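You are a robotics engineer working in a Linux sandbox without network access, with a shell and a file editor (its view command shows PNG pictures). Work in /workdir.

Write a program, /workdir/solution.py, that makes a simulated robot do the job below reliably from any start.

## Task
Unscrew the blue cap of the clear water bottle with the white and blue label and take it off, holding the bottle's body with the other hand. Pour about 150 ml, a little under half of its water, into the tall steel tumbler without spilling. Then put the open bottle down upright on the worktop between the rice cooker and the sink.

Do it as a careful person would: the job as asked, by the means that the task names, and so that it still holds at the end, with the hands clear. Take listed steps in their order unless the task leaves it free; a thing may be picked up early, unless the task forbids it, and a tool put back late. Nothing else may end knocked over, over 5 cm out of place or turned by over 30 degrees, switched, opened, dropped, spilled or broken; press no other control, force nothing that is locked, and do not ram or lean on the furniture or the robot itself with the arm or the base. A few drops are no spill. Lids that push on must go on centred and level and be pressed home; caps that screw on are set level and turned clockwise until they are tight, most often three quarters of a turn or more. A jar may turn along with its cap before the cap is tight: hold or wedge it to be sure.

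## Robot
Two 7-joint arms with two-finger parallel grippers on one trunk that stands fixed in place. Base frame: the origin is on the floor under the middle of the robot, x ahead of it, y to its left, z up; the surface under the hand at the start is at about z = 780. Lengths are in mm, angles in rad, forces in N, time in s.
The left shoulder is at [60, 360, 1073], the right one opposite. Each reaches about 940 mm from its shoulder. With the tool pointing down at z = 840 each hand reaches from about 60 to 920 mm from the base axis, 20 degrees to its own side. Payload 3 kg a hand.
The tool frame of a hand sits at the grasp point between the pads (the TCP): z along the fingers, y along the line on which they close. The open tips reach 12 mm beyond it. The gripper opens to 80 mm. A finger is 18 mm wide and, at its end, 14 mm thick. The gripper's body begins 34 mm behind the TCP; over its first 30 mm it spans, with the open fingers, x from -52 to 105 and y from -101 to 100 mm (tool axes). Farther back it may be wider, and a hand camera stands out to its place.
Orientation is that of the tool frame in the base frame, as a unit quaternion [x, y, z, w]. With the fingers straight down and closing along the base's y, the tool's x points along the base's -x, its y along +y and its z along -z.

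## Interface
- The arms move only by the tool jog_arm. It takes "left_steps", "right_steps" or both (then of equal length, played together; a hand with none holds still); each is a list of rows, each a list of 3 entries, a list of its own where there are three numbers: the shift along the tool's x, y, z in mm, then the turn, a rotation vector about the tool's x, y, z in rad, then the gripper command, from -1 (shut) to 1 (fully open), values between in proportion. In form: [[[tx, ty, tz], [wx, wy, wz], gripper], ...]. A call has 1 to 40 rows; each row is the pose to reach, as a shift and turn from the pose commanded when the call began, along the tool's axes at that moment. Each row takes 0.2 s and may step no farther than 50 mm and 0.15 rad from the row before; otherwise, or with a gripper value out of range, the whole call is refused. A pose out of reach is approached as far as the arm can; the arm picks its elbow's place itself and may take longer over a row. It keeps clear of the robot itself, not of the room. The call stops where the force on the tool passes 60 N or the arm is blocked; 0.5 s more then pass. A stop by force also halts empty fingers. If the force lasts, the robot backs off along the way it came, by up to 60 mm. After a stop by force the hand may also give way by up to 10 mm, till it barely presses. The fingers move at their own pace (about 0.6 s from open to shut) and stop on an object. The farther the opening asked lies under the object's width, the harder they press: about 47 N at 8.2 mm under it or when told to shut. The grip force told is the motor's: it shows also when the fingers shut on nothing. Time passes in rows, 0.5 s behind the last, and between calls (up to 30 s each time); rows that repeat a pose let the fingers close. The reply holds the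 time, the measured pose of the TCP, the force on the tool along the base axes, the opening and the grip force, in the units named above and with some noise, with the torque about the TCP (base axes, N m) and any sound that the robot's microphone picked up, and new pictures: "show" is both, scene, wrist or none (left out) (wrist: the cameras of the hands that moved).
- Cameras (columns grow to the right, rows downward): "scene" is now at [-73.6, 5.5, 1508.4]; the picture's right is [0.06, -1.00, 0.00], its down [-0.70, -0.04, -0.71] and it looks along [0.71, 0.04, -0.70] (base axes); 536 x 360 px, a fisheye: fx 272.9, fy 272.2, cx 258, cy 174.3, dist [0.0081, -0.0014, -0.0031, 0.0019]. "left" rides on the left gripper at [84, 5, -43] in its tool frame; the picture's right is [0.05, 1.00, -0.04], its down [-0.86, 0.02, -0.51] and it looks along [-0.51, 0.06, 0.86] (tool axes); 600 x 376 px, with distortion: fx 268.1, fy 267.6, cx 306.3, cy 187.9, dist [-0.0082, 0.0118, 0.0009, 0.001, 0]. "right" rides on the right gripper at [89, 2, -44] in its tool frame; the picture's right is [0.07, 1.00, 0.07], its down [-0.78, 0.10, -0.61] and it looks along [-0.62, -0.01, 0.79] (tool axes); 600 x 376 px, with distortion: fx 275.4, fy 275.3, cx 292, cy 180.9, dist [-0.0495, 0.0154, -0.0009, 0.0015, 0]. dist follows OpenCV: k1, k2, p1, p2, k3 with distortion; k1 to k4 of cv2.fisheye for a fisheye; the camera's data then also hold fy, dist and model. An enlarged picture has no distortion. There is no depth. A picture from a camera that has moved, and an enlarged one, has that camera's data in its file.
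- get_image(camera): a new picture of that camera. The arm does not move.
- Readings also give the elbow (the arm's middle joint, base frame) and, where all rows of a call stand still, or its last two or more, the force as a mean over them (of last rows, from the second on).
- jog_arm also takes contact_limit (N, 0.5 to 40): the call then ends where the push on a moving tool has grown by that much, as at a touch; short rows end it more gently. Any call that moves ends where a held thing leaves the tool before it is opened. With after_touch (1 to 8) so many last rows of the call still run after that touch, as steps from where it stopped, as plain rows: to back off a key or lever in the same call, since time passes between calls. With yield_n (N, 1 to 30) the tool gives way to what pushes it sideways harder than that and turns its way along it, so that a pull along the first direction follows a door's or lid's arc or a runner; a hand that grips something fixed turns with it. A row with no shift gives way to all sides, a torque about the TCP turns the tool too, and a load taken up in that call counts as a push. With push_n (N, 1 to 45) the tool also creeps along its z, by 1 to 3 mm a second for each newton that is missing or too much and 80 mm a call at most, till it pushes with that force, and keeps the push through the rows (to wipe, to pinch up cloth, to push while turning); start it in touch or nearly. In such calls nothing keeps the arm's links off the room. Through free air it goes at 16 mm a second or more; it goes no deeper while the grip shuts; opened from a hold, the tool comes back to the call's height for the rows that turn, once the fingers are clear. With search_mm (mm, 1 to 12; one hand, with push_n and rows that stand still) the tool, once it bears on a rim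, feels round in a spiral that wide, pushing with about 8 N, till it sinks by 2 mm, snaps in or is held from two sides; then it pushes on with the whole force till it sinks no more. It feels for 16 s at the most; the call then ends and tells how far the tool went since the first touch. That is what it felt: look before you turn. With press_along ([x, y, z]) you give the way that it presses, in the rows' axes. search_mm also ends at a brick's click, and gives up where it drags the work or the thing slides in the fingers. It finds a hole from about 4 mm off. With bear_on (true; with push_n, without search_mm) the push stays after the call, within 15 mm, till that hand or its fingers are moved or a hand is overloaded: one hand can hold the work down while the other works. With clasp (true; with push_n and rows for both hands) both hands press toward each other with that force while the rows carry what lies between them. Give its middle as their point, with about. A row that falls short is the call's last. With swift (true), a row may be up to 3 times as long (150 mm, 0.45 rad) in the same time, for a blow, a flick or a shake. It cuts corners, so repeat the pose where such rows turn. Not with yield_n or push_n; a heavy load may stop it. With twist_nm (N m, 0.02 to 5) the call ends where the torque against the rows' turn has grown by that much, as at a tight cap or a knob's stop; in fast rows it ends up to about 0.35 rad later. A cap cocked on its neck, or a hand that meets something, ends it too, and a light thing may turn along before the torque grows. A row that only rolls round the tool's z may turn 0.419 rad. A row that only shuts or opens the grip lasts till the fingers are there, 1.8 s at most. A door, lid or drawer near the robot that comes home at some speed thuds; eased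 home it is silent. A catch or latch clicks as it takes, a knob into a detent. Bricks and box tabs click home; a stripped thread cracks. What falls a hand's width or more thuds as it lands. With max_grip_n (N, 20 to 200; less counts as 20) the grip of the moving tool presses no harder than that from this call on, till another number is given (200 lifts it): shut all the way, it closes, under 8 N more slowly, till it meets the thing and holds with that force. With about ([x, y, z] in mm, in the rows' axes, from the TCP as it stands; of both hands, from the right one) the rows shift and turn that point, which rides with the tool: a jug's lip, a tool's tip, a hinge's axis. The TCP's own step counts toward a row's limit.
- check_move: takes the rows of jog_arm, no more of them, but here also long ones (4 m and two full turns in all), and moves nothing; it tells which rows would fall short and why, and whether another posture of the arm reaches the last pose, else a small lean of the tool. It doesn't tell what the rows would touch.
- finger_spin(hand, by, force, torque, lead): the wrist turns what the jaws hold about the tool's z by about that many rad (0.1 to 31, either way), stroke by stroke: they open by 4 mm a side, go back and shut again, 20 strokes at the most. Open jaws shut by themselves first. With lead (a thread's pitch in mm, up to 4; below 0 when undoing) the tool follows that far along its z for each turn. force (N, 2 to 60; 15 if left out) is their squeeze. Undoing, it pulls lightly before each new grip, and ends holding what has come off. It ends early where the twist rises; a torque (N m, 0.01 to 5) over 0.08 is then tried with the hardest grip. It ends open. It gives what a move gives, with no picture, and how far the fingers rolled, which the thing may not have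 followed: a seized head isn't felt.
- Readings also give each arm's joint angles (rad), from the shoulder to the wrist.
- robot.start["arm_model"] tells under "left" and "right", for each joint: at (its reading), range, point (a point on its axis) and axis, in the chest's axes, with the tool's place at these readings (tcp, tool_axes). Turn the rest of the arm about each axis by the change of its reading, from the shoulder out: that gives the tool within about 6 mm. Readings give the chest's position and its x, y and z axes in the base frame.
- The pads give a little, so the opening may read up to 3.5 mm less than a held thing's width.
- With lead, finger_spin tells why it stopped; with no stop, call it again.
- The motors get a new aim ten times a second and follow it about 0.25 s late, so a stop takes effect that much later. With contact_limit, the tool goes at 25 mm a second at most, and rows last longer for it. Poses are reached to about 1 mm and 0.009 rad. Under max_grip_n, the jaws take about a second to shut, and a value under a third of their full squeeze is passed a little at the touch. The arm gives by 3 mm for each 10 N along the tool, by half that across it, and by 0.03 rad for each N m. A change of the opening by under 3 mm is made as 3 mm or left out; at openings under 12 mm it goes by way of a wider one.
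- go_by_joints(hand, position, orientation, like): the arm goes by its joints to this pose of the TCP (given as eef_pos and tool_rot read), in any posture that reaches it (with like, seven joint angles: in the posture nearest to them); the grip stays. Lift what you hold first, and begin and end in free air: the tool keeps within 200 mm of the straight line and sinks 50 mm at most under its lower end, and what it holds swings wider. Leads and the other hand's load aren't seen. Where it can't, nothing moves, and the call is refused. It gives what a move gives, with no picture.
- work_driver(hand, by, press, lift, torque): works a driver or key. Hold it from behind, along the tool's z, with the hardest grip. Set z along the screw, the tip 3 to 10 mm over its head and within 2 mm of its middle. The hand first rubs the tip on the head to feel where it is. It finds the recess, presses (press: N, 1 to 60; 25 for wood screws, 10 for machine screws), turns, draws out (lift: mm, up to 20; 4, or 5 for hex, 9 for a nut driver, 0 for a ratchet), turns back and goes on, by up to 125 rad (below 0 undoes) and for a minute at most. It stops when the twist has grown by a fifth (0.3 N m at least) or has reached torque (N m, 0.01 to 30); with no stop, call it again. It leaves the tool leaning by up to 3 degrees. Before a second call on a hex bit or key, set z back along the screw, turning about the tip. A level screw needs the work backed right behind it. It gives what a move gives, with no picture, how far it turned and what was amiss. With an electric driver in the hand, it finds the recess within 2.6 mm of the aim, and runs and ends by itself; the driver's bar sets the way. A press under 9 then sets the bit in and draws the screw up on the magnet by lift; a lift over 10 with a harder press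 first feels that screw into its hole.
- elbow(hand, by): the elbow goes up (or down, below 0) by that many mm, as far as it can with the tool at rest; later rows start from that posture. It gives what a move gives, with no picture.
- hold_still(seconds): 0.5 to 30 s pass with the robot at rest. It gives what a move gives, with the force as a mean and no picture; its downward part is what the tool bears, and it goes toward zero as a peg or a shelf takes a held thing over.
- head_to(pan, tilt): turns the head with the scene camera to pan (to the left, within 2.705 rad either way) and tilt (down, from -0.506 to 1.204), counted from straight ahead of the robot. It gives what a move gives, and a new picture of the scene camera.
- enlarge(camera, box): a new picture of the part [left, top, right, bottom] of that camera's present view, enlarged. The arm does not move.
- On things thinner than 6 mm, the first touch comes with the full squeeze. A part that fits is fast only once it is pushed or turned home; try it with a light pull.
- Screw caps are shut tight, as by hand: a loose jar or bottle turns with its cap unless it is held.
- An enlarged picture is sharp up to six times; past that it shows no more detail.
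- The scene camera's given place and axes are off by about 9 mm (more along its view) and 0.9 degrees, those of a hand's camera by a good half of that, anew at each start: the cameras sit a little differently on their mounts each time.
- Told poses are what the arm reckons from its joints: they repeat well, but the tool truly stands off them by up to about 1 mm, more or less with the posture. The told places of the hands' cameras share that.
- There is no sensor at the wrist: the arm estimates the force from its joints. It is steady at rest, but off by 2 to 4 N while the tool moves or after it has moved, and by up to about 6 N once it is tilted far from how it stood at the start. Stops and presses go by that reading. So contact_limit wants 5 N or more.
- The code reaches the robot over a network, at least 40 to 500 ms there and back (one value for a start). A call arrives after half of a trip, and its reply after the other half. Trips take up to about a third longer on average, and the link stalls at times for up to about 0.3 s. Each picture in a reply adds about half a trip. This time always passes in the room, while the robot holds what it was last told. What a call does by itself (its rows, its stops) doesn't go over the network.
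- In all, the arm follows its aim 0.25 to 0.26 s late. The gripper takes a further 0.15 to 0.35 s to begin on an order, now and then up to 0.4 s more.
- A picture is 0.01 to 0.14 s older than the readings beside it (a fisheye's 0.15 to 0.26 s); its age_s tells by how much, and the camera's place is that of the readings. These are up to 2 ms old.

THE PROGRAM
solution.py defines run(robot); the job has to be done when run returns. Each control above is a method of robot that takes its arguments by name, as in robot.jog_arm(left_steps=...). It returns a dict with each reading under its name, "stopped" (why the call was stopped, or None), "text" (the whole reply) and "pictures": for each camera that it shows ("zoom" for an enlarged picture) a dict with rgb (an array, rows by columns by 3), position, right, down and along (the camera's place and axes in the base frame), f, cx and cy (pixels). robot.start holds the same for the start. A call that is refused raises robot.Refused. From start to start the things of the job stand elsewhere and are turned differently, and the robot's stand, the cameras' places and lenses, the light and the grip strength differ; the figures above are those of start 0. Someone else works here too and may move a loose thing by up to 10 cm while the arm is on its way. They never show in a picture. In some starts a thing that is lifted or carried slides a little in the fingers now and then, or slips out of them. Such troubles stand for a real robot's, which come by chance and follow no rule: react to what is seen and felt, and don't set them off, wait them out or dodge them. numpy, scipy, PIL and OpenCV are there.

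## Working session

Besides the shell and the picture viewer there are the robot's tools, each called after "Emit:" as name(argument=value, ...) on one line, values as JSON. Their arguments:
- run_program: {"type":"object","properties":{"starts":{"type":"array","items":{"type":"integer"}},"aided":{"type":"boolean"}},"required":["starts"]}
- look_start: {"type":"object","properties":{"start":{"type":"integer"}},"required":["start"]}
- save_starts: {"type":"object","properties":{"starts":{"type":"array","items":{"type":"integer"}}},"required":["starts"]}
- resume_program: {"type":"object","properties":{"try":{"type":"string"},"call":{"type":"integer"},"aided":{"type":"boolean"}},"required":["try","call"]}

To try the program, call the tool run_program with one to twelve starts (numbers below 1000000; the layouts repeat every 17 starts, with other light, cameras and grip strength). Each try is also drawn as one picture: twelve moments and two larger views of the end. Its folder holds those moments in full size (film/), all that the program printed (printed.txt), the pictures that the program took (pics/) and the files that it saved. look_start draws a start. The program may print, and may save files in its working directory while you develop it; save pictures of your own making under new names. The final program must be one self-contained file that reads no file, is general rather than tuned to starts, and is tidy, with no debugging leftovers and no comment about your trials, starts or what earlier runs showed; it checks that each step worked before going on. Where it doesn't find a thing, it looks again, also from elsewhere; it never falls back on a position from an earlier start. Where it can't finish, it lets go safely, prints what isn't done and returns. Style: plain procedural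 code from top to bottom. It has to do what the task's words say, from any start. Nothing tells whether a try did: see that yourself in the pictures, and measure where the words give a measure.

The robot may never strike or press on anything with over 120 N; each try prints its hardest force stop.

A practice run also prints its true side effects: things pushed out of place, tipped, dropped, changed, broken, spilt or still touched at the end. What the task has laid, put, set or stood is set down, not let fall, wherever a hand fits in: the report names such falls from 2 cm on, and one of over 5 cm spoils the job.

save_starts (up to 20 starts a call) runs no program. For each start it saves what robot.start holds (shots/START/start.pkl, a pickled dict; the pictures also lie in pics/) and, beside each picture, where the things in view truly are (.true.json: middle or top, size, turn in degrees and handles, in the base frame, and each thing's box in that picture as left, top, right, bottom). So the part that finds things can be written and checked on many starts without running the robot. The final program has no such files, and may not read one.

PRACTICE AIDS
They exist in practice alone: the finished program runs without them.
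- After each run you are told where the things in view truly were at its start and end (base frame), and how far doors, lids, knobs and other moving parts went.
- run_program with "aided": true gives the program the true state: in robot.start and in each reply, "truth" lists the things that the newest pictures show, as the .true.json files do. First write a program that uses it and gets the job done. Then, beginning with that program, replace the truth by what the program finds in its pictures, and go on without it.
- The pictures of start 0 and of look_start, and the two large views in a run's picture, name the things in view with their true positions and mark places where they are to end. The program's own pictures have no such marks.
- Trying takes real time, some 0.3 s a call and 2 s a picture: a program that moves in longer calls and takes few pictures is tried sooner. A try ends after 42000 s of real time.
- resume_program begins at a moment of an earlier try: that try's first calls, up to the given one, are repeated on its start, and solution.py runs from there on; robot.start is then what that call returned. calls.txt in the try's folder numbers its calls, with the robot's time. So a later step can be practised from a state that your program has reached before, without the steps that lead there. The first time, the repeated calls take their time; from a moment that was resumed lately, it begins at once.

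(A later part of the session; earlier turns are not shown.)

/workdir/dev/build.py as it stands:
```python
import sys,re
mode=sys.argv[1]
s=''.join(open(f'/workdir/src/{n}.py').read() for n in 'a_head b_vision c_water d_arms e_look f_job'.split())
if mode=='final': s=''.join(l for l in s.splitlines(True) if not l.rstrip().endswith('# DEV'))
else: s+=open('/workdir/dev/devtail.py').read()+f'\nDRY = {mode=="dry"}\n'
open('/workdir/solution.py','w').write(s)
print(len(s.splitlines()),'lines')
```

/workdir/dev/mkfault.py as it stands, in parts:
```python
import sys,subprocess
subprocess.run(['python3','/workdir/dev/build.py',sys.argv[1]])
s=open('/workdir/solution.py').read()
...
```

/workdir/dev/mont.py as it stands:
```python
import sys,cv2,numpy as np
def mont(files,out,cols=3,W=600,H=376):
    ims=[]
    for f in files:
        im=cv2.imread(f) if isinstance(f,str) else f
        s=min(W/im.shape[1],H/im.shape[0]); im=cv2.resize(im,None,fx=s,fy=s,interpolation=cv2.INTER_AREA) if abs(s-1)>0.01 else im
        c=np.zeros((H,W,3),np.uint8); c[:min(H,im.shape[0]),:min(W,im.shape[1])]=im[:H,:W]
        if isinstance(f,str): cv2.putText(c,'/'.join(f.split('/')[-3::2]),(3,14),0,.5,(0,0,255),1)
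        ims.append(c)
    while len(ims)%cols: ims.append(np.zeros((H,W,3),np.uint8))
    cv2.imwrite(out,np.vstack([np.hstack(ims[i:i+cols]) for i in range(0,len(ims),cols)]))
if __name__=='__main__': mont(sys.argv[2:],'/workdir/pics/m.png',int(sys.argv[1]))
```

```bash
cd /workdir && sed -n 420,800p solution.py
```

```text
    upward = pivots[:, 4] * np.sign(((elbow - wrist) * pivots[:, 4]).sum(1, keepdims=True))
    hand = tcp[:, None] + HAND_BALLS[:, :3] @ tool.swapaxes(1, 2)
    forearm = wrist[:, None] + FOREARM_BALLS[:, :2] @ np.stack([upward, pivots[:, 5]], 1)
    return np.hstack([hand, forearm, elbow[:, None]]), np.r_[HAND_BALLS[:, 3], FOREARM_BALLS[:, 2], ELBOW_R]


def arm_gap(job, postures):
    """How far the two arms stay from each other in these postures, given by hand."""
    (left, radii), (right, _) = (balls(job.arms[hand], postures[hand]) for hand in OUTWARD)
    return (np.linalg.norm(left[:, :, None] - right[:, None], axis=-1) - radii - radii[:, None]).min((1, 2))


def clearance(job, hand, postures):
    """How far the arm stays from the worktop, the tumbler, what lines the wall and the other arm."""
    centres, radii = balls(job.arms[hand], postures)
    rim = top_of(job, "tumbler")
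    height = centres[..., 2] - rim[2] + RIM
    depth = (centres - job.edge[0]) @ job.edge[1][:, 0]
    gaps = [np.hypot(np.minimum(depth + 15, 0), np.maximum(height, 0)),
            np.hypot(np.maximum(apart(centres, rim) - RIM_R, 0), np.maximum(height - RIM, 0)),
            np.maximum(FREE_DEPTH - depth, height - BACK_ROW_HEIGHT) / 4 + radii * 0.75 + 18]
    current = {each: posture(job, each)[None] for each in OUTWARD}
    margin = np.minimum(arm_gap(job, current) - 15, 20)
    return np.minimum((np.min(gaps, axis=0) - radii).min(1), arm_gap(job, {**current, hand: postures}) - margin)


def rehearse(job, hand, routes, postures=None):
    """For each route (poses in a row): how easily the arm follows it (above 0 if it can), and its last posture."""
    arm = job.arms[hand]
    if postures is None:
        postures = np.tile(posture(job, hand), (len(routes), 1))
    ease = np.full(len(routes), 0.5)
    for stop in zip(*routes):
        places, axes = forward(arm, postures)[:2]
        shift = np.array([p for p, _ in stop]) - places
        swing = rotvec(np.array([a for _, a in stop]) @ axes.swapaxes(1, 2))
        count = 1 + int(max(np.linalg.norm(shift, axis=1).max() / 60, np.linalg.norm(swing, axis=1).max() / 0.25))
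        for part in np.arange(1, count + 1) / count:
            postures, room = follow(arm, postures, places + part * shift, turn(part * swing) @ axes, 3)
            ease = np.min([ease, room, clearance(job, hand, postures) / 50], axis=0)
    return ease, postures


def choose(job, hand, purpose, options, route_of, costs, allowed=True, least=0.0):
    """The option whose route the arm follows best, costs counted, if it does so with more than the least ease."""
    ease = np.where(allowed, rehearse(job, hand, [route_of(*option) for option in options])[0], -1)
    best = np.argmax(ease - costs - 10 * (ease <= max(least, 0)))
    if ease[best] <= least:
        raise NoWay(f"the {hand} arm has no way to {purpose}")
    return options[best]


# ---------------------------------------------------------------- moving

def act(job, control, **args):
    """Calls a control, keeps its readings and makes sure that the hands still hold what they held."""
    reply = getattr(job.robot, control)(**args)
    job.now.update(reply)
    for hand, width in job.held.items():
        if width and (job.now[f"{hand}_grip_width"] < width - 10 or job.now[f"{hand}_gripper_force"] < 3):
            job.held[hand] = None
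            raise Failed(f"the {'bottle' if hand == job.holder else 'cap'} slipped out of the fingers")
    return reply


def pose(job, hand):
    return np.array(job.now[f"{hand}_eef_pos"]), Rotation.from_quat(job.now[f"{hand}_tool_rot"]).as_matrix()


def posture(job, hand):
    return np.array(job.now[f"{hand}_joint angles"])


def shifted(tool_pose, by):
    return tool_pose[0] + by, tool_pose[1]


def glide(job, hand, route, step=40, swing=0.13, **limits):
    """Moves straight from pose to pose, a row at least for each. Gives why it stopped early, or None."""
    (place, axes), poses = pose(job, hand), []
    for next_place, next_axes in route:
        shift, spin = next_place - place, rotvec(next_axes @ axes.T)
        count = 1 + int(max(np.linalg.norm(shift) / step, np.linalg.norm(spin) / swing))
        poses += [(place + part * shift, turn(part * spin) @ axes) for part in np.arange(1, count + 1) / count]
        place, axes = next_place, next_axes
    for first in range(0, len(poses), 40):
        place, axes = pose(job, hand)
        rows = [[((p - place) @ axes).tolist(), rotvec(axes.T @ a).tolist(), job.grip[hand]]
                for p, a in poses[first:first + 40]]
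        stopped = act(job, "jog_arm", **{f"{hand}_steps": rows}, **limits)["stopped"]
        if stopped:
            return stopped
    return None


def reach(job, hand, route, **pace):
    """Glides, and makes sure that the hand got there."""
    stopped = glide(job, hand, route, **pace)
    place, axes = pose(job, hand)
    if stopped or np.linalg.norm(place - route[-1][0]) > 6 or np.linalg.norm(rotvec(axes.T @ route[-1][1])) > 0.05:
        raise Failed(f"the {hand} hand did not get where it should ({stopped or 'out of reach'})")


def roll(job, hand, angle):
    """Turns the hand about its own axis."""
    count = 1 + int(abs(angle) / 0.35)
    rows = [[[0, 0, 0], [0, 0, angle * k / count], job.grip[hand]] for k in range(1, count + 1)]
    act(job, "jog_arm", **{f"{hand}_steps": rows})


def set_grip(job, hand, command, **limits):
    job.grip[hand], job.held[hand] = command, None
    return act(job, "jog_arm", **{f"{hand}_steps": [[[0, 0, 0], [0, 0, 0], command]] * 2}, **limits)[f"{hand}_grip_width"]


def ease_open(job, hand):
    """Opens the fingers little by little, so that what they held settles between them."""
    commands = np.linspace(job.now[f"{hand}_grip_width"] / 40 - 1, 1, 6)[1:].clip(-1, 1)
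    job.grip[hand], job.held[hand] = 1, None
    act(job, "jog_arm", **{f"{hand}_steps": [[[0, 0, 0], [0, 0, 0], command] for command in np.repeat(commands, 3)]})


def touch_down(job, hand, down):
    """Lowers the load till it is borne, at that pose or twice at the same height. Gives how much higher that is."""
    expected = down[0][2]
    for limit in (6, 11, 11, 11):
        if not glide(job, hand, [shifted(down, -15 * UP)], step=2.5, contact_limit=limit):
            break
        height = pose(job, hand)[0][2]
        if height < down[0][2] or abs(height - expected) < 3:
            return height - down[0][2]
        expected = height
    raise Failed("the worktop was not felt where it was seen")


# ---------------------------------------------------------------- keeping track of the things

def top_of(job, thing):
    return job.beliefs[0][1][SLOT[thing]].copy()


def worktop_height(job):
    return top_of(job, "tumbler")[2] - RIM


def foot_of_bottle(job):
    return at_height(top_of(job, "cap"), worktop_height(job))


def corrected(job, camera, pic):
    shift, twist = job.beliefs[0][1][SLOT[camera]].reshape(2, 3)
    return with_pose(pic, pic["position"] + camera_axes(pic) @ shift, camera_axes(pic) @ turn(twist))


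def picture(job, camera):
    return corrected(job, camera, act(job, "get_image", camera=camera)["pictures"][camera])


def close_up(job, camera, pic, point, radius):
    middle, half = project(pic, point), 1.15 * pic["f"] * radius / ((point - pic["position"]) @ pic["along"])
    size = np.array(pic["rgb"].shape[1::-1])
    box = np.r_[np.clip(middle - half, 0, size - 16), np.clip(middle + half, 16, size)]
    return corrected(job, camera, act(job, "enlarge", camera=camera, box=box.astype(int).tolist())["pictures"]["zoom"])


def weigh_in(job, camera, pic, thing, top):
    """A Kalman step for each belief, twice: as if the thing had stayed, and as if it had been moved."""
    ray = top - pic["position"]
    seen = np.zeros((3, 24))
    seen[:, SLOT[camera]] = np.hstack([-camera_axes(pic), skew(ray) @ camera_axes(pic)])
    told = top + seen @ job.beliefs[0][1]
    seen[:, SLOT[thing]] = np.eye(3)
    noise = (0.7 + np.linalg.norm(ray) / 800) ** 2 * np.eye(3) + 0.012 ** 2 * np.outer(ray, ray)
    beliefs = []
    for odds, mean, spread in job.beliefs:
        for doubt, moved in ((0, 0), (3, 60)):
            wider = spread.copy()
            wider[SLOT[thing], SLOT[thing]] += np.diag([moved ** 2, moved ** 2, 0])
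            miss, scatter = told - seen @ mean, seen @ wider @ seen.T + noise
            gain = wider @ seen.T @ np.linalg.inv(scatter)
            surprise = (miss @ np.linalg.solve(scatter, miss) + np.linalg.slogdet(scatter)[1]) / 2
            beliefs.append((odds - doubt - surprise, mean + gain @ miss, wider - gain @ scatter @ gain.T))
    job.beliefs = sorted(beliefs, key=lambda belief: -belief[0])[:12]


def expect_bottle(job, top, error):
    """Tells the filter where the hand has brought the bottle's top."""
    for _, mean, spread in job.beliefs:
        mean[SLOT["cap"]] = top
        spread[SLOT["cap"]] = spread[:, SLOT["cap"]] = 0
        spread[SLOT["cap"], SLOT["cap"]] = np.diag([error ** 2, error ** 2, 4])


def look(job, camera, thing, lean=UPRIGHT):
    """Looks for the thing round where it is expected. Gives its top as now believed, or None if not seen."""
    pic = picture(job, camera)
    unknown = job.beliefs[0][2][SLOT[thing], SLOT[thing]][0, 0] > 300 ** 2
    for guess in spot(pic, thing, top_of(job, thing), 950 if unknown else 150, whole=unknown):
        zoom = close_up(job, camera, pic, guess - 8 * UP, 80 if thing == "tumbler" else 48)
        top = fit_outline(zoom, thing, guess, lean)
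        if top is not None and np.linalg.norm(top - guess) < 18 + 0.08 * np.linalg.norm(guess - pic["position"]):
            weigh_in(job, camera, pic, thing, top)
            return top_of(job, thing)
    return None


def vantage_points(job):
    """Names one camera after another, turning free wrists and the head in between."""
    yield from ("scene", "left", "right")
    for hand in OUTWARD:
        if not job.held[hand] and pose(job, hand)[1][2, 2] < -0.7:
            for angle in (-0.7, -0.7, -0.7, 2.9, -0.8):
                roll(job, hand, OUTWARD[hand] * angle)
                yield hand
    for pan in (0.7, -0.7, 0):
        act(job, "head_to", pan=pan, tilt=0.65)
        yield "scene"


def search(job, name, finder):
    for camera in vantage_points(job):
        found = finder(camera)
        if found is not None:
            return found
    raise Failed(f"the {name} was not found")


def see(job, thing, cameras=()):
    """The thing's top, after a look with each of these cameras or, if none shows it, a search."""
    if all([look(job, camera, thing) is None for camera in cameras]):
        search(job, "open bottle" if thing == "ring" else thing, lambda camera: look(job, camera, thing))
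    return top_of(job, thing)


def watch(job, target):
    """Brings the helper high up on its own side, with its camera on the target."""
    hand, shoulder = job.helper, job.arms[job.helper].points[0]

    def route(aside, short):
        way = level_dir(bearing(target - shoulder) + OUTWARD[hand] * aside)
        place = at_height(shoulder + way * (min(apart(target, shoulder), 780) - short), job.edge[0][2] + 400)
        heading = bearing(target - place)
        lean = np.clip(np.arctan2(apart(target, place) + 80, place[2] + 40 - target[2]) - 0.7, 0, 0.6)
        return [(place, tipped(heading, -lean) @ downward(heading))]

    options = grid([0.4, 0.55, 0.7], [110, 180, 250])
    crowding = [max(280 - apart(route(*option)[0][0], top_of(job, "cap")), 0) / 200 for option in options]
    glide(job, hand, route(*choose(job, hand, "watch", options, route, options @ [0.5, 0.0005] + crowding, least=-np.inf)))


# ---------------------------------------------------------------- the steps

def begin(robot):
    spread = np.diag(np.r_[5, 5, 10, [0.012] * 3, ([3.5, 3.5, 6] + [0.006] * 3) * 2, [1000, 1000, 0.5] * 2] ** 2)
    spread[np.ix_([20, 23], [20, 23])] += 12 ** 2
    mean = np.r_[np.zeros(18), 600, 0, WORKTOP_GUESS + CAP_TOP, 600, 0, WORKTOP_GUESS + RIM]
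    return SimpleNamespace(robot=robot, now=dict(robot.start), beliefs=[(0, mean, spread)],
                           arms={hand: arm_of(robot.start, hand) for hand in OUTWARD},
                           grip=dict.fromkeys(OUTWARD, 1), held=dict.fromkeys(OUTWARD),
                           holder="left", helper="right", between=None, mark="cap", cap_loose=False, taken=[],
                           full=None, level=None, extra_tilt=0.0, standing=False)


def survey(job):
    """Finds the bottle, the tumbler, the worktop's edge, the sink and the rice cooker, and shares out the work."""
    see(job, "cap")
    rim = see(job, "tumbler")
    for hand in OUTWARD:
        look(job, hand, "cap")
        look(job, hand, "tumbler")
    job.edge = search(job, "worktop's edge", lambda camera: front_edge(picture(job, camera), foot_of_bottle(job)))
    sink = search(job, "sink", lambda camera: sink_middle(picture(job, camera), job.edge))
    cooker = search(job, "rice cooker", lambda camera: cooker_middle(picture(job, camera), job.edge, sink))
    job.between = (sink - np.sign(sink) * SINK_HALF, cooker + np.sign(sink) * COOKER_HALF)
    job.holder, job.helper = sorted(OUTWARD, key=lambda hand: apart(rim, job.arms[hand].points[0]))


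def on_worktop(job, depth, part):
    """The point that far behind the front edge, that part of the way from the sink to the rice cooker."""
    sink, cooker = job.between
    return at_height(job.edge[0] + job.edge[1] @ [depth, sink + part * (cooker - sink), 0], worktop_height(job))


def front_places(*more):
    """Options (depth, part, more) for places near the front edge, where the sink leaves just a strip."""
    options = grid(FRONT_STRIP + np.array([0, 45, 90]), np.arange(-0.21, 0.75, 0.06), *more)
    return options[(options[:, 0] == FRONT_STRIP) | (options[:, 1] > 0)]


def size_up(job):
    """Views the bottle from three sides with the holder, which also shows how its camera sits."""
    hand, cap = job.holder, top_of(job, "cap")
    heading, home = bearing(cap - job.arms[hand].points[0]), pose(job, hand)

    def views(short):
        above = cap + 110 * UP - short * level_dir(heading)
        return [(above, downward(heading + OUTWARD[hand] * outward)) for outward in (-1, 0, 0.9)]

    watch(job, cap)
    options = grid(np.arange(20, 221, 20))
    for view in views(*choose(job, hand, "view the bottle", options, views, options[:, 0] / 150, least=-np.inf)):
        glide(job, hand, [view])
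        look(job, hand, "cap")
        look(job, hand, "tumbler")
    glide(job, hand, [home])


def approach(foot, heading):
    """The holder's poses on its way to the bottle: high up, for a last look, before the body and round it."""
    axes = sideways(heading)
    return [(foot + height * UP - back * axes[:, 2], axes)
            for back, height in ((150, 350), (85, 200), (75, GRIP_HEIGHT), (GRIP_AHEAD, GRIP_HEIGHT))]


def swing_in(job):
    """Brings the holder's tool level above the worktop, with the elbow inward, which leaves the joints room."""
    hand, arm, foot = job.holder, job.arms[job.holder], foot_of_bottle(job)
    ahead = bearing(foot - arm.points[0])
    options = grid(np.arange(0.3, 1.3, 0.15), [0.2, 0.5, 0.8])
    routes = [approach(foot, ahead + OUTWARD[hand] * outward)[::-1] for outward, _ in options]
    seeds = np.array([[inward - OUTWARD[hand] * ahead, *ELBOW_INWARD] for _, inward in options])
    grasps = follow(arm, seeds, np.array([r[0][0] for r in routes]), np.array([r[0][1] for r in routes]), 25)[0]
    ease, postures = rehearse(job, hand, routes, grasps)
    best = np.argmax(ease - np.abs(options - [0.75, 0.5]) @ [0.15, 0.1])
    if ease[best] <= 0:
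        raise Failed("the bottle is out of reach")
    place, axes = routes[best][-1]
    act(job, "go_by_joints", hand=hand, position=place.tolist(),
        orientation=Rotation.from_matrix(axes).as_quat().tolist(), like=postures[best].tolist())


def take_bottle(job):
    """Grips the bottle's body from the side, starting over whenever it is not where it was last seen."""
    hand = job.holder
    watch(job, top_of(job, "cap"))
    if pose(job, hand)[1][2, 0] < 0.7:
        swing_in(job)
    for _ in range(5):
        see(job, job.mark, OUTWARD)
        look(job, job.helper, "tumbler")
        look(job, hand, "tumbler")
        foot, heading = foot_of_bottle(job), bearing(pose(job, hand)[1][:, 2])
        turns = grid(np.arange(-0.6, 0.61, 0.15))
        heading += choose(job, hand, "grip the bottle", turns, lambda by: approach(foot, heading + by),
                          0.15 * np.abs(turns[:, 0]))[0]
        high, near, before, round_it = approach(foot, heading)
        reach(job, hand, [high, near])
        if look(job, hand, job.mark) is not None and apart(foot_of_bottle(job), foot) < 20:
            foot = foot_of_bottle(job)
            high, near, before, round_it = approach(foot, heading)
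            reach(job, hand, [before])
            look(job, job.helper, job.mark)
            if apart(foot_of_bottle(job), foot) < 5:
                reach(job, hand, [round_it], step=15)
                if close_on_bottle(job, foot):
                    return
                reach(job, hand, [before], step=25)
        reach(job, hand, [high])
    raise Failed("the bottle could not be gripped")


def close_on_bottle(job, foot):
    """Shuts the holder if the bottle is between its fingers, and notes the water's level. Tells if it holds."""
    hand = job.holder
    before = water_line(picture(job, hand), foot)
    if before is None or apart(before[0], foot) > 12:
        return False
    width = set_grip(job, hand, -1, max_grip_n=BOTTLE_GRIP_N)
    seen = water_line(picture(job, hand), foot)
    if seen is None or abs(width - 2 * BODY_R) > 7:
        ease_open(job, hand)
        return False
    point, _, level = seen
    place, axes = pose(job, hand)
    job.held[hand], job.standing = width, False
    job.level = level or point[2] - foot[2]
    job.full = job.full or content(job.level)
    job.foot, job.seat = (foot - place) @ axes * [1, 0, 1], UPRIGHT
    job.squint = (at_height(point, place[2]) - place) @ axes - job.foot * [0, 0, 1]
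    return True
```

```bash
cd /workdir && sed -n 800,1195p solution.py
```

```text
def gauge(job):
    """Lets the water settle, then measures its level and the bottle's seat in the fingers. Tells if it could."""
    for _ in range(3):
        act(job, "hold_still", seconds=1)
        place, axes = pose(job, job.holder)
        seen = water_line(picture(job, job.holder), place + axes @ (job.foot + job.squint))
        if seen is not None and (seen[1] or job.level > ORANGE_LINE):
            point, height, level = seen
            job.level = level or job.level
            point = (point - place) @ axes - job.squint
            job.seat = turn([0, 0, point[1] / max(point[0], 35)])
            job.foot = point - (height or job.level) * job.seat[:, 0]
            return True
    return False


def well_held(job):
    return abs(job.foot[0] + GRIP_HEIGHT) < 20 and abs(job.foot[2] - GRIP_AHEAD) < 6


def poured(job):
    return job.full - content(job.level) if job.full else 0


def enough(job):
    return poured(job) > POUR_ML - POUR_SLACK


def carrying(job, foot, heading, lean=UPRIGHT):
    """The holder's pose that brings the bottle's foot there."""
    axes = lean @ sideways(heading) @ job.seat.T
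    return foot - axes @ job.foot, axes


def held_at(job):
    """Where the holder has the bottle's foot, and its own heading."""
    place, axes = pose(job, job.holder)
    return place + axes @ job.foot, bearing(axes[:, 2])


def foot_height(job):
    return held_at(job)[0][2] - worktop_height(job)


def set_down(job, foot, heading, lean=UPRIGHT):
    """Lowers the bottle till it rests there, all the way by touch if its seat is unknown. Tells if it is well held."""
    hand, known = job.holder, gauge(job)
    good = known and well_held(job)
    lean = lean if good else UPRIGHT
    foot = at_height(foot, worktop_height(job) + BOTTLE[0, 1] * np.linalg.norm(rotvec(lean)))
    down = carrying(job, foot, heading, lean)
    if good or known and foot_height(job) > LOW_LIFT:
        reach(job, hand, [shifted(down, LOW_LIFT * UP)], step=20, swing=0.06)
    if touch_down(job, hand, down) > 9 and gauge(job):
        if held_at(job)[0][2] > foot[2] + 9:
            job.taken.append(foot)
            reach(job, hand, [shifted(pose(job, hand), LOW_LIFT * UP)], step=12)
            raise Failed("the bottle met something above the worktop")
        good = good and well_held(job)
    expect_bottle(job, foot + CAP_TOP * lean @ UP, 4)
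    return good


def release_bottle(job):
    """Opens the fingers and backs off a little. If the bottle clings to a pad, rubs it off against the worktop."""
    hand, foot = job.holder, held_at(job)[0]
    ease_open(job, hand)
    place, axes = pose(job, hand)
    for press in range(7, 13):
        before = water_line(picture(job, hand), foot)
        reach(job, hand, [(place - 10 * axes[:, 2], axes)], step=5)
        after = water_line(picture(job, hand), foot - 5 * axes[:, 2])
        if before is None or after is None or apart(before[0], after[0]) < 5:
            return
        rubs = [(place - press * UP + aside * axes[:, 1], axes) for aside in (0, -8, 8, 0)]
        glide(job, hand, [(place, axes), *rubs, (place, axes)], step=3)
    job.held[hand] = set_grip(job, hand, -1)
    raise Failed("the bottle clings to a finger")


def let_go(job):
    """Leaves the bottle standing and backs away. Tells if it is then seen there."""
    hand = job.holder
    foot, heading = held_at(job)
    release_bottle(job)
    reach(job, hand, [shifted(pose(job, hand), -65 * level_dir(heading))], step=15)
    near = approach(at_height(foot, worktop_height(job)), heading)[1]
    reach(job, hand, [near, shifted(near, 60 * UP - 50 * level_dir(heading))])
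    return apart(see(job, job.mark, [hand]), foot) < 40


def rest(job, foot, heading, lean=UPRIGHT):
    """Rests the held bottle there. If it has slid in the fingers, lets go of it, to take it anew."""
    if not set_down(job, foot, heading, lean):
        watch(job, top_of(job, "cap"))
        let_go(job)
        raise Failed("the bottle slid in the fingers")


def lift(job):
    """If the bottle rests on the worktop, raises it a little and makes sure that it has come along."""
    for _ in range(3):
        if foot_height(job) > LOW_LIFT / 3:
            return
        foot, heading = held_at(job)
        if well_held(job):
            reach(job, job.holder, [carrying(job, foot + LOW_LIFT * UP, heading)], step=12, swing=0.06)
        if not (gauge(job) and well_held(job)):
            rest(job, foot, heading)
    raise Failed("the bottle could not be lifted")


def carry(job, purpose, options, stance, costs):
    """Carries the bottle level and upright to above the best of these stances (foot, heading, lean), and gives it."""
    lift(job)
    start, first_heading = held_at(job)
    height = max(start[2], worktop_height(job) + LOW_LIFT)

    def route(*way):
        foot, heading, lean = stance(*way)
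        return [carrying(job, at_height(start, height), first_heading), carrying(job, at_height(foot, height), heading),
                carrying(job, foot, heading, lean)]

    rim = top_of(job, "tumbler")
    paths = np.array([np.linspace(start, stance(*way)[0], 20) for way in options])[:, -1 if height > rim[2] else 2:]
    passing = apart(paths, rim).min(1)
    crowding = np.maximum(150 - passing, 0) / 150 + sum(2 * (apart(paths[:, -1], place) < 90) for place in job.taken)
    way = choose(job, job.holder, purpose, options, route, costs + crowding, passing > BODY_R + RIM_R + 15, -0.5)
    reach(job, job.holder, route(*way)[:2], step=22, swing=0.07)
    return stance(*way)


def carry_home(job):
    """Carries the bottle to above a free place between the sink and the rice cooker."""
    def stance(depth, part, outward):
        foot = on_worktop(job, depth, part)
        return foot, bearing(foot - job.arms[job.holder].points[0]) + OUTWARD[job.holder] * outward, UPRIGHT

    options = grid([80, 115, 150, 190, 230], np.arange(0.2, 0.81, 0.1), [0.3, 0.6, 0.9, 1.2])
    return carry(job, "stand the bottle down", options, stance, np.abs(options - [160, 0.5, 0.7]) @ [0.001, 0.8, 0.1])


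def present(job):
    """If need be, brings the bottle within the helper's reach, even leaning it that way. Gives its lean."""
    hand, shoulder = job.holder, job.arms[job.helper].points[0]
    start = held_at(job)[0]
    if apart(shoulder, start) < DOWN_REACH + 10:
        expect_bottle(job, start + CAP_TOP * UP, 3)
        return UPRIGHT

    def stance(depth, part, outward, veer):
        foot = on_worktop(job, depth, part)
        angle = max(apart(shoulder, foot) - DOWN_REACH, 0) / 400 / np.cos(veer)
        return (foot, bearing(foot - job.arms[hand].points[0]) + OUTWARD[hand] * outward,
                tipped(bearing(shoulder - foot) + OUTWARD[hand] * veer, angle))

    options = front_places(np.arange(0.3, 1, 0.15), [0, 0.45, 0.9])
    feet, headings, leans = (np.array(column) for column in zip(*[stance(*way) for way in options]))
    routes = {hand: [[carrying(job, *each)] for each in zip(feet, headings, leans)],
              job.helper: [[(foot + CAP_TOP * lean @ UP, lean @ downward(bearing(foot - shoulder)))]
                           for foot, lean in zip(feet, leans)]}
    gaps = arm_gap(job, {each: rehearse(job, each, routes[each])[1] for each in OUTWARD})
    costs = (apart(feet, start) / 1500 + 0.1 * np.abs(options[:, 2] - 0.75)
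             + 7 * np.linalg.norm(rotvec(leans), axis=1) + np.maximum(35 - gaps, 0) / 40)
    foot, heading, lean = carry(job, "bring the bottle nearer", options, stance, costs)
    rest(job, foot, heading, lean)
    return lean


def unscrew(job, lean):
    """Twists the cap off with the helper and lifts it clear of the neck."""
    hand = job.helper
    top, axis = top_of(job, "cap"), lean @ UP
    heading = bearing(top - job.arms[hand].points[0])
    for _ in range(3):
        reach(job, hand, [(top + 75 * axis, lean @ downward(heading - OUTWARD[hand] * 0.9))])
        first = look(job, hand, "cap", lean)
        roll(job, hand, -OUTWARD[hand] * 1.8)
        if look(job, hand, "cap", lean) is None and first is None:
            continue
        top, axes = top_of(job, "cap"), lean @ downward(heading + OUTWARD[hand] * 0.9)
        job.grip[hand] = 0.3
        reach(job, hand, [(top + 25 * axis, axes), (top + 8 * axis, axes), (top - axis, axes)], step=18)
        job.cap_loose = True
        if any("come off" in act(job, "finger_spin", hand=hand, by=-12, force=CAP_GRIP_N, torque=2, lead=-3)["text"]
               for _ in range(2)):
            job.mark, job.grip[hand], job.held[hand] = "ring", -1, 2 * CAP_R
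            reach(job, hand, [shifted(pose(job, hand), way * axis) for way in (20, 75)], step=15, max_grip_n=CAP_GRIP_N)
            unwind(job, hand)
            return
    raise Failed("the cap did not come off")


def unwind(job, hand):
    """Turns the hand's last joint back to its zero."""
    _, tool, _, pivots = forward(job.arms[hand], posture(job, hand)[None])
    roll(job, hand, -posture(job, hand)[6] * np.sign(pivots[0, 6] @ tool[0, :, 2]))


def lay_cap(job, before_sink=True):
    """Sets the cap down on the worktop's front part, on the helper's side of the bottle."""
    hand, shoulder = job.helper, job.arms[job.helper].points[0]
    if not job.held[hand]:
        return

    def route(depth, part, lean, outward):
        point = on_worktop(job, depth, part) + (CAP_H - 1 + CAP_R * lean) * UP
        heading = bearing(point - shoulder)
        axes = tipped(heading, -lean) @ downward(heading + OUTWARD[hand] * outward)
        return [(point - way * axes[:, 2], axes) for way in (180, 45, 16, 0)]

    options = front_places([0, 0.1, 0.2, 0.3], [-0.6, 0])
    points = np.array([on_worktop(job, *option[:2]) for option in options])
    aside = OUTWARD[hand] * (points - pose(job, job.holder)[0]) @ job.edge[1][:, 1]
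    costs = 0.0005 * aside + np.abs(options) @ [-0.001, 0, 1.5, 0.1]
    allowed = (aside > 170) & ((options[:, 1] > 0) | before_sink)
    high, above, near, down = route(*choose(job, hand, "set the cap down", options, route, costs, allowed, 0.2))
    reach(job, hand, [high, above, near], step=25)
    touch_down(job, hand, down)
    job.cap_loose = False
    job.taken.append(down[0])
    release_cap(job, hand)
    reach(job, hand, [above, high])
    job.grip[hand] = 1


def trace_cap(job):
    """Finds out whether the loosened cap is on the neck, or else where it may lie."""
    below = at_height(pose(job, job.helper)[0], worktop_height(job) + CAP_H)
    pics = [picture(job, "scene"), picture(job, job.helper)]
    watch(job, top_of(job, "cap"))
    pics.append(picture(job, job.helper))
    job.cap_loose = False
    job.mark = "cap" if spot(pics[-1], "cap", top_of(job, "cap") + 4 * UP, 20) else "ring"
    if job.mark == "ring":
        job.taken += [place for pic in pics for place in spot(pic, "cap", below, 290)]


def blue_at_fingers(job, hand):
    blue = shades(picture(job, hand))["blue"] > 0.2
    rows, columns = blue.shape
    return blue[rows // 2:, columns // 4:-columns // 4]


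def release_cap(job, hand):
    """Opens the fingers and rises a little. If the cap clings to a pad, rocks it off against the worktop."""
    place, axes = pose(job, hand)
    set_grip(job, hand, 0.3)
    for press in range(6):
        before = blue_at_fingers(job, hand)
        reach(job, hand, [(place + 15 * UP, axes)], step=8)
        if (before & blue_at_fingers(job, hand)).sum() <= 0.82 * before.sum():
            return
        rocks = [(place - press * UP, axes @ turn([0, angle, 0])) for angle in (0, 0.25 + 0.06 * press, -0.2)]
        glide(job, hand, [*rocks, (place, axes)], step=8, swing=0.1)
    raise Failed("the cap clings to a finger")


def tilted(job, heading, toward, tilt):
    """The holder's pose for that tilt of the bottle: the steeper, the nearer its lip is to the rim."""
    short, back, height = (np.interp(np.degrees(tilt), LIP_PATH[:, 0], LIP_PATH[:, k]) for k in (1, 2, 3))
    lean = tipped(toward, tilt)
    lip = top_of(job, "tumbler") - short * level_dir(toward) - back * level_dir(heading) + height * UP
    return carrying(job, lip - lean @ (MOUTH * UP + NECK_R * level_dir(toward)), heading, lean)


def tip_out(job, poses):
    """Tips out what is missing, less so at first, and learns from the new level how much steeper to go."""
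    before = content(job.level)
    caution = 0 if job.extra_tilt else 6 * max(abs(job.foot[2] - GRIP_AHEAD) - 1, 0.3)
    tilts = pouring_tilts(before, POUR_ML - poured(job) - caution)
    try:
        reach(job, job.holder, poses(np.linspace(np.radians(50), tilts[0] - 0.04, 6)[1:]))
        reach(job, job.holder, poses(tilts + job.extra_tilt))
    finally:
        reach(job, job.holder, poses(np.radians([50, 25, 10, 3, 0])), swing=0.1)
    if not gauge(job):
        raise Failed("the water in the bottle cannot be seen")
    extras = np.linspace(-0.06, 0.06, 60)
    job.extra_tilt += min(extras, key=lambda extra: abs(before - outflow(before, tilts - extra) - content(job.level)))


def pour(job):
    """Pours till the level in the bottle shows that enough is in the tumbler, or the grip has become poor."""
    hand = job.holder
    watch(job, top_of(job, "tumbler"))
    look(job, job.helper, "tumbler")
    lift(job)
    for _ in range(6):
        rim = top_of(job, "tumbler")
        ahead = bearing(rim - job.arms[hand].points[0])
        foot, first_heading = held_at(job)
        raised = carrying(job, at_height(foot, rim[2] + 20), first_heading)

        def poses(outward, inward, tilts):
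            heading = ahead + OUTWARD[hand] * outward
            return [tilted(job, heading, heading - OUTWARD[hand] * inward, tilt) for tilt in tilts]

        options = grid(np.arange(0, 1.3, 0.15), [0.25, 0.5, 0.75, 1, 1.25])
        way = choose(job, hand, "pour", options, lambda *way: [raised] + poses(*way, np.radians(LIP_PATH[:, 0])),
                     np.abs(options - [0.7, 1.25]) @ [0.1, 0.5])
        reach(job, hand, [raised] + poses(*way, [0]), step=30, swing=0.1)
        if not (gauge(job) and well_held(job)) or enough(job):
            return
        if apart(see(job, "tumbler", OUTWARD), rim) > 10:
            continue
        reach(job, hand, poses(*way, np.radians([25, 50])), swing=0.1)
        way_back = poses(*way, np.radians([25, 0]))
        look(job, job.helper, "tumbler")
        if apart(top_of(job, "tumbler"), rim) > 10:
            reach(job, hand, way_back, swing=0.1)
            continue
        tip_out(job, lambda tilts: poses(*way, tilts))
        if enough(job):
            return


def stand_bottle(job):
    """Stands the bottle on the worktop between the sink and the rice cooker."""
    if job.held[job.holder]:
        look(job, job.helper, "tumbler")
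        set_down(job, *carry_home(job))
        job.standing = let_go(job)


def work(job):
    """Does what is left of the job, in its order."""
    if job.between is None:
        survey(job)
        size_up(job)
    if not job.held[job.holder] and not (job.standing and enough(job)):
        take_bottle(job)
    if job.mark == "cap":
        unscrew(job, present(job))
    try:
        lay_cap(job, before_sink=False)
    except NoWay:
        with suppress(NoWay):
            rest(job, *carry_home(job))
            lay_cap(job)
    if not enough(job):
        pour(job)
    stand_bottle(job)
    lay_cap(job)


def back_off(job):
    """Opens the empty hands that are at the bottle and draws them back."""
    for hand in OUTWARD:
        place, axes = pose(job, hand)
        if not job.held[hand] and (job.grip[hand] < 1 or apart(place, top_of(job, "cap")) < 50):
            set_grip(job, hand, 1)
            glide(job, hand, [(place - 75 * axes[:, 2], axes)], step=15)


def secure_bottle(job):
    """Looks how the bottle sits in the fingers now, and stands it down."""
    if job.held[job.holder] and pose(job, job.holder)[1][2, 0] > 0.9:
        gauge(job)
    stand_bottle(job)


def open_up(job):
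    """Opens the holder if the bottle that it still holds rests on the worktop."""
    if job.held[job.holder] and foot_height(job) < LOW_LIFT / 3:
        ease_open(job, job.holder)


def try_each(job, *steps):
    for step in steps:
        with suppress(Failed, job.robot.Refused):
            step(job)


def undone(job):
    steps = {"the cap is not off": job.mark == "ring",
             "the cap is not set down": not job.held[job.helper],
             f"about {poured(job):.0f} ml are poured, not {POUR_ML:.0f}": abs(poured(job) - POUR_ML) < 2 * POUR_SLACK,
             "the bottle does not stand between the rice cooker and the sink": job.standing}
    return [step for step, done in steps.items() if not done]


def run(robot):
    job = begin(robot)
    for _ in range(6):
        try:
            work(job)
        except (Failed, robot.Refused) as trouble:
            print(f"Trouble: {trouble}.")
            try_each(job, back_off, trace_cap if job.cap_loose and not job.held[job.helper] else secure_bottle)
        if job.standing and enough(job) and not job.held[job.helper]:
            break
    try_each(job, secure_bottle, open_up, lay_cap)
    print("Not done: " + "; ".join(undone(job)) + "." if undone(job) else f"Done: poured about {poured(job):.0f} ml.")
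```

```bash
cd /workdir && python3 - <<'E'
import re
p='dev/build.py'
s=open(p).read()
if 'n{4,}' not in s:
    s=s.replace("open('/workdir/solution.py','w')","s=re.sub(r'\\n{4,}','\\n\\n\\n',s)\nopen('/workdir/solution.py','w')")
    open(p,'w').write(s)
E
python3 dev/build.py final && python3 - <<'E'
import ast,collections
src=open('/workdir/solution.py').read()
t=ast.parse(src)
defs=set()
for n in t.body:
    if isinstance(n,(ast.FunctionDef,ast.ClassDef)): defs.add(n.name)
    elif isinstance(n,ast.Assign):
        for x in ast.walk(n.targets[0]):
            if isinstance(x,ast.Name): defs.add(x.id)
    elif isinstance(n,(ast.Import,ast.ImportFrom)):
        for a in n.names: defs.add(a.asname or a.name)
used=collections.Counter(n.id for n in ast.walk(t) if isinstance(n,ast.Name) and isinstance(n.ctx,ast.Load))
print('unused',[d for d in defs if not used[d]])
import builtins
for f in t.body:
    if isinstance(f,ast.FunctionDef):
        st={n.id for n in ast.walk(f) if isinstance(n,ast.Name) and isinstance(n.ctx,ast.Store)}|{a.arg for n in ast.walk(f) if isinstance(n,ast.arguments) for a in n.args+([n.vararg] if n.vararg else [])+([n.kwarg] if n.kwarg else [])}|{n.name for n in ast.walk(f) if isinstance(n,(ast.FunctionDef,ast.ExceptHandler)) and n.name}
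        ld={n.id for n in ast.walk(f) if isinstance(n,ast.Name) and isinstance(n.ctx,ast.Load)}
        u=st-ld-{'_',f.name}; m=ld-st-defs-set(dir(builtins))
        if u or m: print(f.name,'unused',u,'missing',m)
print(max(len(l) for l in src.splitlines()))
E
cp solution.py keep/sol_final_030.py; rm -rf keep/src_030; cp -r src keep/src_030; grep -H "leant\|thud" runs/029*/log.txt | head -30; cat runs/029_start239/printed.txt | tail -30
```

```text
1193 lines
unused ['run']
123
fault {}
Done: poured about 142 ml.

fault left: {}
```

Emit:
run_program(starts=[306,307,308,309,310,311,312,313,314,315,316,317])

```text
start 306: the program ran to its end; ended at 187 s after 147 calls; force stops 0; side effects: none; picture: runs/030_start306/film.png
truly, at the start (base frame, mm): water bottle middle [740.0, -110.0, 884.0], turned -170.0 degrees; steel tumbler middle [877.0, -27.0, 875.0], turned 21.0 degrees; back worktop top [777.0, 165.0, 780.0], turned -97.0 degrees; water bottle cap middle [740.0, -110.0, 984.0], turned -170.0 degrees
truly, at the end (base frame, mm): water bottle middle [736.0, 188.0, 884.0], turned -147.0 degrees; steel tumbler middle [877.0, -27.0, 875.0], turned 21.0 degrees; back worktop top [777.0, 165.0, 780.0], turned -97.0 degrees; water bottle cap middle [747.0, 285.0, 788.0], turned 166.0 degrees; rice cooker cook lever middle [914.0, 550.0, 879.0], slid to -0.0 (shut 0.0, open 16.0); rice cooker lid middle [863.0, 709.0, 999.0], turned to -0.0 degrees (shut 0.0, open 95.0)
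truly, parts that move: rice cooker cook lever slides from 0 (shut) to 16 (open) mm: -0 at the start, -0 to -0 on the way, -0 at the end; corner cupboard door turns from 0 (shut) to 100 (open) degrees: 0 at the start, 0 to 0 on the way, 0 at the end; rice cooker lid turns from 0 (shut) to 95 (open) degrees: -0 at the start, -0 to -0 on the way, -0 at the end
Trouble: the bottle slid in the fingers.
Done: poured about 150 ml.

start 307: the program ran to its end; ended at 151 s after 117 calls; force stops 0; side effects: none; picture: runs/030_start307/film.png
truly, at the start (base frame, mm): water bottle middle [529.0, 468.0, 878.0], turned 75.0 degrees; steel tumbler middle [611.0, 817.0, 869.0], turned 159.0 degrees; back worktop top [347.0, 723.0, 774.0], turned -46.0 degrees; water bottle cap middle [529.0, 468.0, 978.0], turned 75.0 degrees
truly, at the end (base frame, mm): water bottle middle [347.0, 729.0, 878.0], turned 125.0 degrees; steel tumbler middle [611.0, 817.0, 869.0], turned 159.0 degrees; back worktop top [347.0, 723.0, 774.0], turned -46.0 degrees; water bottle cap middle [588.0, 302.0, 782.0], turned -98.0 degrees
truly, parts that move: rice cooker cook lever slides from 0 (shut) to 16 (open) mm: -0 at the start, -0 to -0 on the way, -0 at the end; sink cupboard left door turns from 0 (shut) to 100 (open) degrees: 0 at the start, 0 to 0 on the way, 0 at the end
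Done: poured about 138 ml.

start 308: the program ran to its end; ended at 150 s after 113 calls; force stops 0; side effects: none; picture: runs/030_start308/film.png
truly, at the start (base frame, mm): water bottle middle [700.0, -249.0, 890.0], turned 65.0 degrees; steel tumbler middle [925.0, -147.0, 881.0], turned -35.0 degrees; back worktop top [893.0, -40.0, 786.0], turned -128.0 degrees; water bottle cap middle [700.0, -249.0, 990.0], turned 65.0 degrees
truly, at the end (base frame, mm): water bottle middle [876.0, 7.0, 890.0], turned 89.0 degrees; steel tumbler middle [925.0, -147.0, 881.0], turned -35.0 degrees; back worktop top [893.0, -40.0, 786.0], turned -128.0 degrees; water bottle cap middle [813.0, 66.0, 794.0], turned 43.0 degrees
truly, parts that move: rice cooker cook lever slides from 0 (shut) to 16 (open) mm: -0 at the start, -0 to -0 on the way, -0 at the end; corner cupboard door turns from 0 (shut) to 100 (open) degrees: 0 at the start, 0 to 0 on the way, 0 at the end
Done: poured about 145 ml.

start 309: the program ran to its end; ended at 148 s after 112 calls; force stops 0; side effects: none; picture: runs/030_start309/film.png
truly, at the start (base frame, mm): water bottle middle [768.0, -89.0, 874.0], turned 34.0 degrees; steel tumbler middle [898.0, 68.0, 865.0], turned 32.0 degrees; back worktop top [803.0, 233.0, 770.0], turned -89.0 degrees; water bottle cap middle [768.0, -89.0, 974.0], turned 34.0 degrees
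truly, at the end (base frame, mm): water bottle middle [761.0, 245.0, 874.0], turned 48.0 degrees; steel tumbler middle [898.0, 68.0, 865.0], turned 32.0 degrees; back worktop top [803.0, 233.0, 770.0], turned -89.0 degrees; water bottle cap middle [764.0, -87.0, 778.0], turned -95.0 degrees
truly, parts that move: rice cooker cook lever slides from 0 (shut) to 16 (open) mm: -0 at the start, -0 to -0 on the way, -0 at the end; sink cupboard left door turns from 0 (shut) to 100 (open) degrees: 0 at the start, 0 to 0 on the way, 0 at the end
Done: poured about 150 ml.

start 310: the program ran to its end; ended at 154 s after 113 calls; force stops 0; side effects: none; picture: runs/030_start310/film.png
truly, at the start (base frame, mm): water bottle middle [692.0, 19.0, 884.0], turned 65.0 degrees; steel tumbler middle [879.0, 114.0, 875.0], turned 23.0 degrees; back worktop top [732.0, 335.0, 780.0], turned -89.0 degrees; water bottle cap middle [692.0, 19.0, 983.0], turned 65.0 degrees
truly, at the end (base frame, mm): water bottle middle [691.0, 344.0, 884.0], turned 82.0 degrees; steel tumbler middle [879.0, 114.0, 875.0], turned 23.0 degrees; back worktop top [732.0, 335.0, 780.0], turned -89.0 degrees; water bottle cap middle [698.0, 11.0, 788.0], turned -66.0 degrees
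truly, parts that move: rice cooker cook lever slides from 0 (shut) to 16 (open) mm: -0 at the start, -0 to -0 on the way, -0 at the end; sink cupboard left door turns from 0 (shut) to 100 (open) degrees: 0 at the start, 0 to 0 on the way, 0 at the end
Done: poured about 149 ml.

start 311: the program ran to its end; ended at 183 s after 138 calls; force stops 0; side effects: none; picture: runs/030_start311/film.png
truly, at the start (base frame, mm): water bottle middle [693.0, -13.0, 889.0], turned 149.0 degrees; steel tumbler middle [916.0, 128.0, 880.0], turned -145.0 degrees; back worktop top [741.0, 254.0, 785.0], turned -94.0 degrees; water bottle cap middle [693.0, -13.0, 988.0], turned 149.0 degrees
truly, at the end (base frame, mm): water bottle middle [701.0, 270.0, 889.0], turned 162.0 degrees; steel tumbler middle [916.0, 128.0, 880.0], turned -145.0 degrees; back worktop top [741.0, 254.0, 785.0], turned -94.0 degrees; water bottle cap middle [675.0, -62.0, 793.0], turned 17.0 degrees
truly, parts that move: rice cooker cook lever slides from 0 (shut) to 16 (open) mm: -0 at the start, -0 to -0 on the way, -0 at the end; sink cupboard left door turns from 0 (shut) to 100 (open) degrees: 0 at the start, 0 to 0 on the way, 0 at the end
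Trouble: the bottle slid in the fingers.
Done: poured about 152 ml.

start 312: the program ran to its end; ended at 138 s after 113 calls; force stops 0; side effects: none; picture: runs/030_start312/film.png
truly, at the start (base frame, mm): water bottle middle [699.0, 45.0, 886.0], turned -76.0 degrees; steel tumbler middle [960.0, 225.0, 877.0], turned 34.0 degrees; back worktop top [727.0, 340.0, 782.0], turned -86.0 degrees; water bottle cap middle [699.0, 45.0, 986.0], turned -76.0 degrees
truly, at the end (base frame, mm): water bottle middle [684.0, 351.0, 886.0], turned -62.0 degrees; steel tumbler middle [960.0, 225.0, 877.0], turned 34.0 degrees; back worktop top [727.0, 340.0, 782.0], turned -86.0 degrees; water bottle cap middle [706.0, 20.0, 790.0], turned 153.0 degrees
truly, parts that move: rice cooker cook lever slides from 0 (shut) to 16 (open) mm: -0 at the start, -0 to -0 on the way, -0 at the end; sink cupboard left door turns from 0 (shut) to 100 (open) degrees: 0 at the start, 0 to 0 on the way, 0 at the end
Done: poured about 154 ml.

start 313: the program ran to its end; ended at 136 s after 113 calls; force stops 0; side effects: none; picture: runs/030_start313/film.png
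truly, at the start (base frame, mm): water bottle middle [734.0, -53.0, 881.0], turned -71.0 degrees; steel tumbler middle [966.0, 131.0, 873.0], turned -31.0 degrees; back worktop top [764.0, 235.0, 778.0], turned -94.0 degrees; water bottle cap middle [734.0, -53.0, 981.0], turned -71.0 degrees
truly, at the end (base frame, mm): water bottle middle [718.0, 259.0, 881.0], turned -54.0 degrees; steel tumbler middle [966.0, 131.0, 873.0], turned -31.0 degrees; back worktop top [764.0, 235.0, 778.0], turned -94.0 degrees; water bottle cap middle [699.0, -107.0, 785.0], turned 158.0 degrees
truly, parts that move: rice cooker cook lever slides from 0 (shut) to 16 (open) mm: -0 at the start, -0 to -0 on the way, -0 at the end; sink cupboard left door turns from 0 (shut) to 100 (open) degrees: 0 at the start, 0 to 0 on the way, 0 at the end
Done: poured about 157 ml.

start 314: the program ran to its end; ended at 157 s after 137 calls; force stops 0; side effects: none; picture: runs/030_start314/film.png
truly, at the start (base frame, mm): water bottle middle [715.0, -2.0, 876.0], turned 175.0 degrees; steel tumbler middle [829.0, 181.0, 867.0], turned -39.0 degrees; back worktop top [721.0, 300.0, 772.0], turned -86.0 degrees; water bottle cap middle [715.0, -2.0, 975.0], turned 175.0 degrees
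truly, at the end (base frame, mm): water bottle middle [678.0, 300.0, 876.0], turned 163.0 degrees; steel tumbler middle [829.0, 181.0, 867.0], turned -39.0 degrees; back worktop top [721.0, 300.0, 772.0], turned -86.0 degrees; water bottle cap middle [708.0, -80.0, 780.0], turned 77.0 degrees
truly, parts that move: rice cooker cook lever slides from 0 (shut) to 16 (open) mm: -0 at the start, -0 to -0 on the way, -0 at the end; sink cupboard left door turns from 0 (shut) to 100 (open) degrees: 0 at the start, 0 to 0 on the way, 0 at the end
Trouble: the bottle slid in the fingers.
Done: poured about 139 ml.

start 315: the program ran to its end; ended at 143 s after 112 calls; force stops 0; side effects: none; picture: runs/030_start315/film.png
truly, at the start (base frame, mm): water bottle middle [703.0, 20.0, 884.0], turned -8.0 degrees; steel tumbler middle [957.0, 93.0, 875.0], turned -84.0 degrees; back worktop top [738.0, 317.0, 780.0], turned -92.0 degrees; water bottle cap middle [703.0, 20.0, 984.0], turned -8.0 degrees
truly, at the end (base frame, mm): water bottle middle [707.0, 345.0, 884.0], turned 10.0 degrees; steel tumbler middle [957.0, 93.0, 875.0], turned -84.0 degrees; back worktop top [738.0, 317.0, 780.0], turned -92.0 degrees; water bottle cap middle [701.0, -16.0, 788.0], turned -140.0 degrees
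truly, parts that move: rice cooker cook lever slides from 0 (shut) to 16 (open) mm: -0 at the start, -0 to -0 on the way, -0 at the end; sink cupboard left door turns from 0 (shut) to 100 (open) degrees: 0 at the start, 0 to 0 on the way, 0 at the end
Done: poured about 154 ml.

start 316: the program ran to its end; ended at 228 s after 176 calls; force stops 0; side effects: none; picture: runs/030_start316/film.png
truly, at the start (base frame, mm): water bottle middle [664.0, -36.0, 879.0], turned 157.0 degrees; steel tumbler middle [779.0, 158.0, 870.0], turned 164.0 degrees; back worktop top [719.0, 246.0, 775.0], turned -90.0 degrees; water bottle cap middle [664.0, -36.0, 978.0], turned 157.0 degrees
truly, at the end (base frame, mm): water bottle middle [644.0, 258.0, 879.0], turned 160.0 degrees; steel tumbler middle [779.0, 158.0, 870.0], turned 164.0 degrees; back worktop top [719.0, 246.0, 775.0], turned -90.0 degrees; water bottle cap middle [679.0, -26.0, 783.0], turned 29.0 degrees
truly, parts that move: rice cooker cook lever slides from 0 (shut) to 16 (open) mm: -0 at the start, -0 to -0 on the way, -0 at the end
Trouble: the bottle slid in the fingers.
Trouble: the bottle slid in the fingers.
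Done: poured about 157 ml.

start 317: the program ran to its end; ended at 141 s after 110 calls; force stops 0; side effects: none; picture: runs/030_start317/film.png
truly, at the start (base frame, mm): water bottle middle [646.0, 49.0, 883.0], turned -28.0 degrees; steel tumbler middle [966.0, 280.0, 874.0], turned -6.0 degrees; back worktop top [700.0, 329.0, 779.0], turned -87.0 degrees; water bottle cap middle [646.0, 49.0, 983.0], turned -28.0 degrees
truly, at the end (base frame, mm): water bottle middle [657.0, 336.0, 883.0], turned -12.0 degrees; steel tumbler middle [966.0, 280.0, 874.0], turned -6.0 degrees; back worktop top [700.0, 329.0, 779.0], turned -87.0 degrees; water bottle cap middle [673.0, 5.0, 787.0], turned -162.0 degrees
truly, parts that move: rice cooker cook lever slides from 0 (shut) to 16 (open) mm: -0 at the start, -0 to -0 on the way, -0 at the end; sink cupboard left door turns from 0 (shut) to 100 (open) degrees: 0 at the start, 0 to 0 on the way, 0 at the end
Done: poured about 137 ml.
```

```bash
cd /workdir && python3 dev/ends.py 030; ls runs/030_start306 runs/030_start306/film; cat dev/ends.py
```

```text
runs/030_start306:
calls.txt
film
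film.png
pics
printed.txt
solution.py

runs/030_start306/film:
00_0s.png
01_1s.png
02_3s.png
03_15s.png
04_35s.png
05_47s.png
06_64s.png
07_76s.png
08_126s.png
09_142s.png
10_168s.png
11_187s.png
import sys,glob,cv2,numpy as np
sys.path.insert(0,'/workdir/dev')
from mont import mont
ds=sorted(glob.glob(f'/workdir/runs/{sys.argv[1]}_*'))
ims=[]
for d in ds:
    im=cv2.imread(d+'/film.png')[600:,640:].copy(); cv2.putText(im,d.split('_')[-1],(5,20),0,.7,(0,0,255),2); ims.append(im)
mont(ims[:6],'/workdir/pics/ends_a.png',3,640,400); 
if len(ims)>6: mont(ims[6:],'/workdir/pics/ends_b.png',3,640,400)
```

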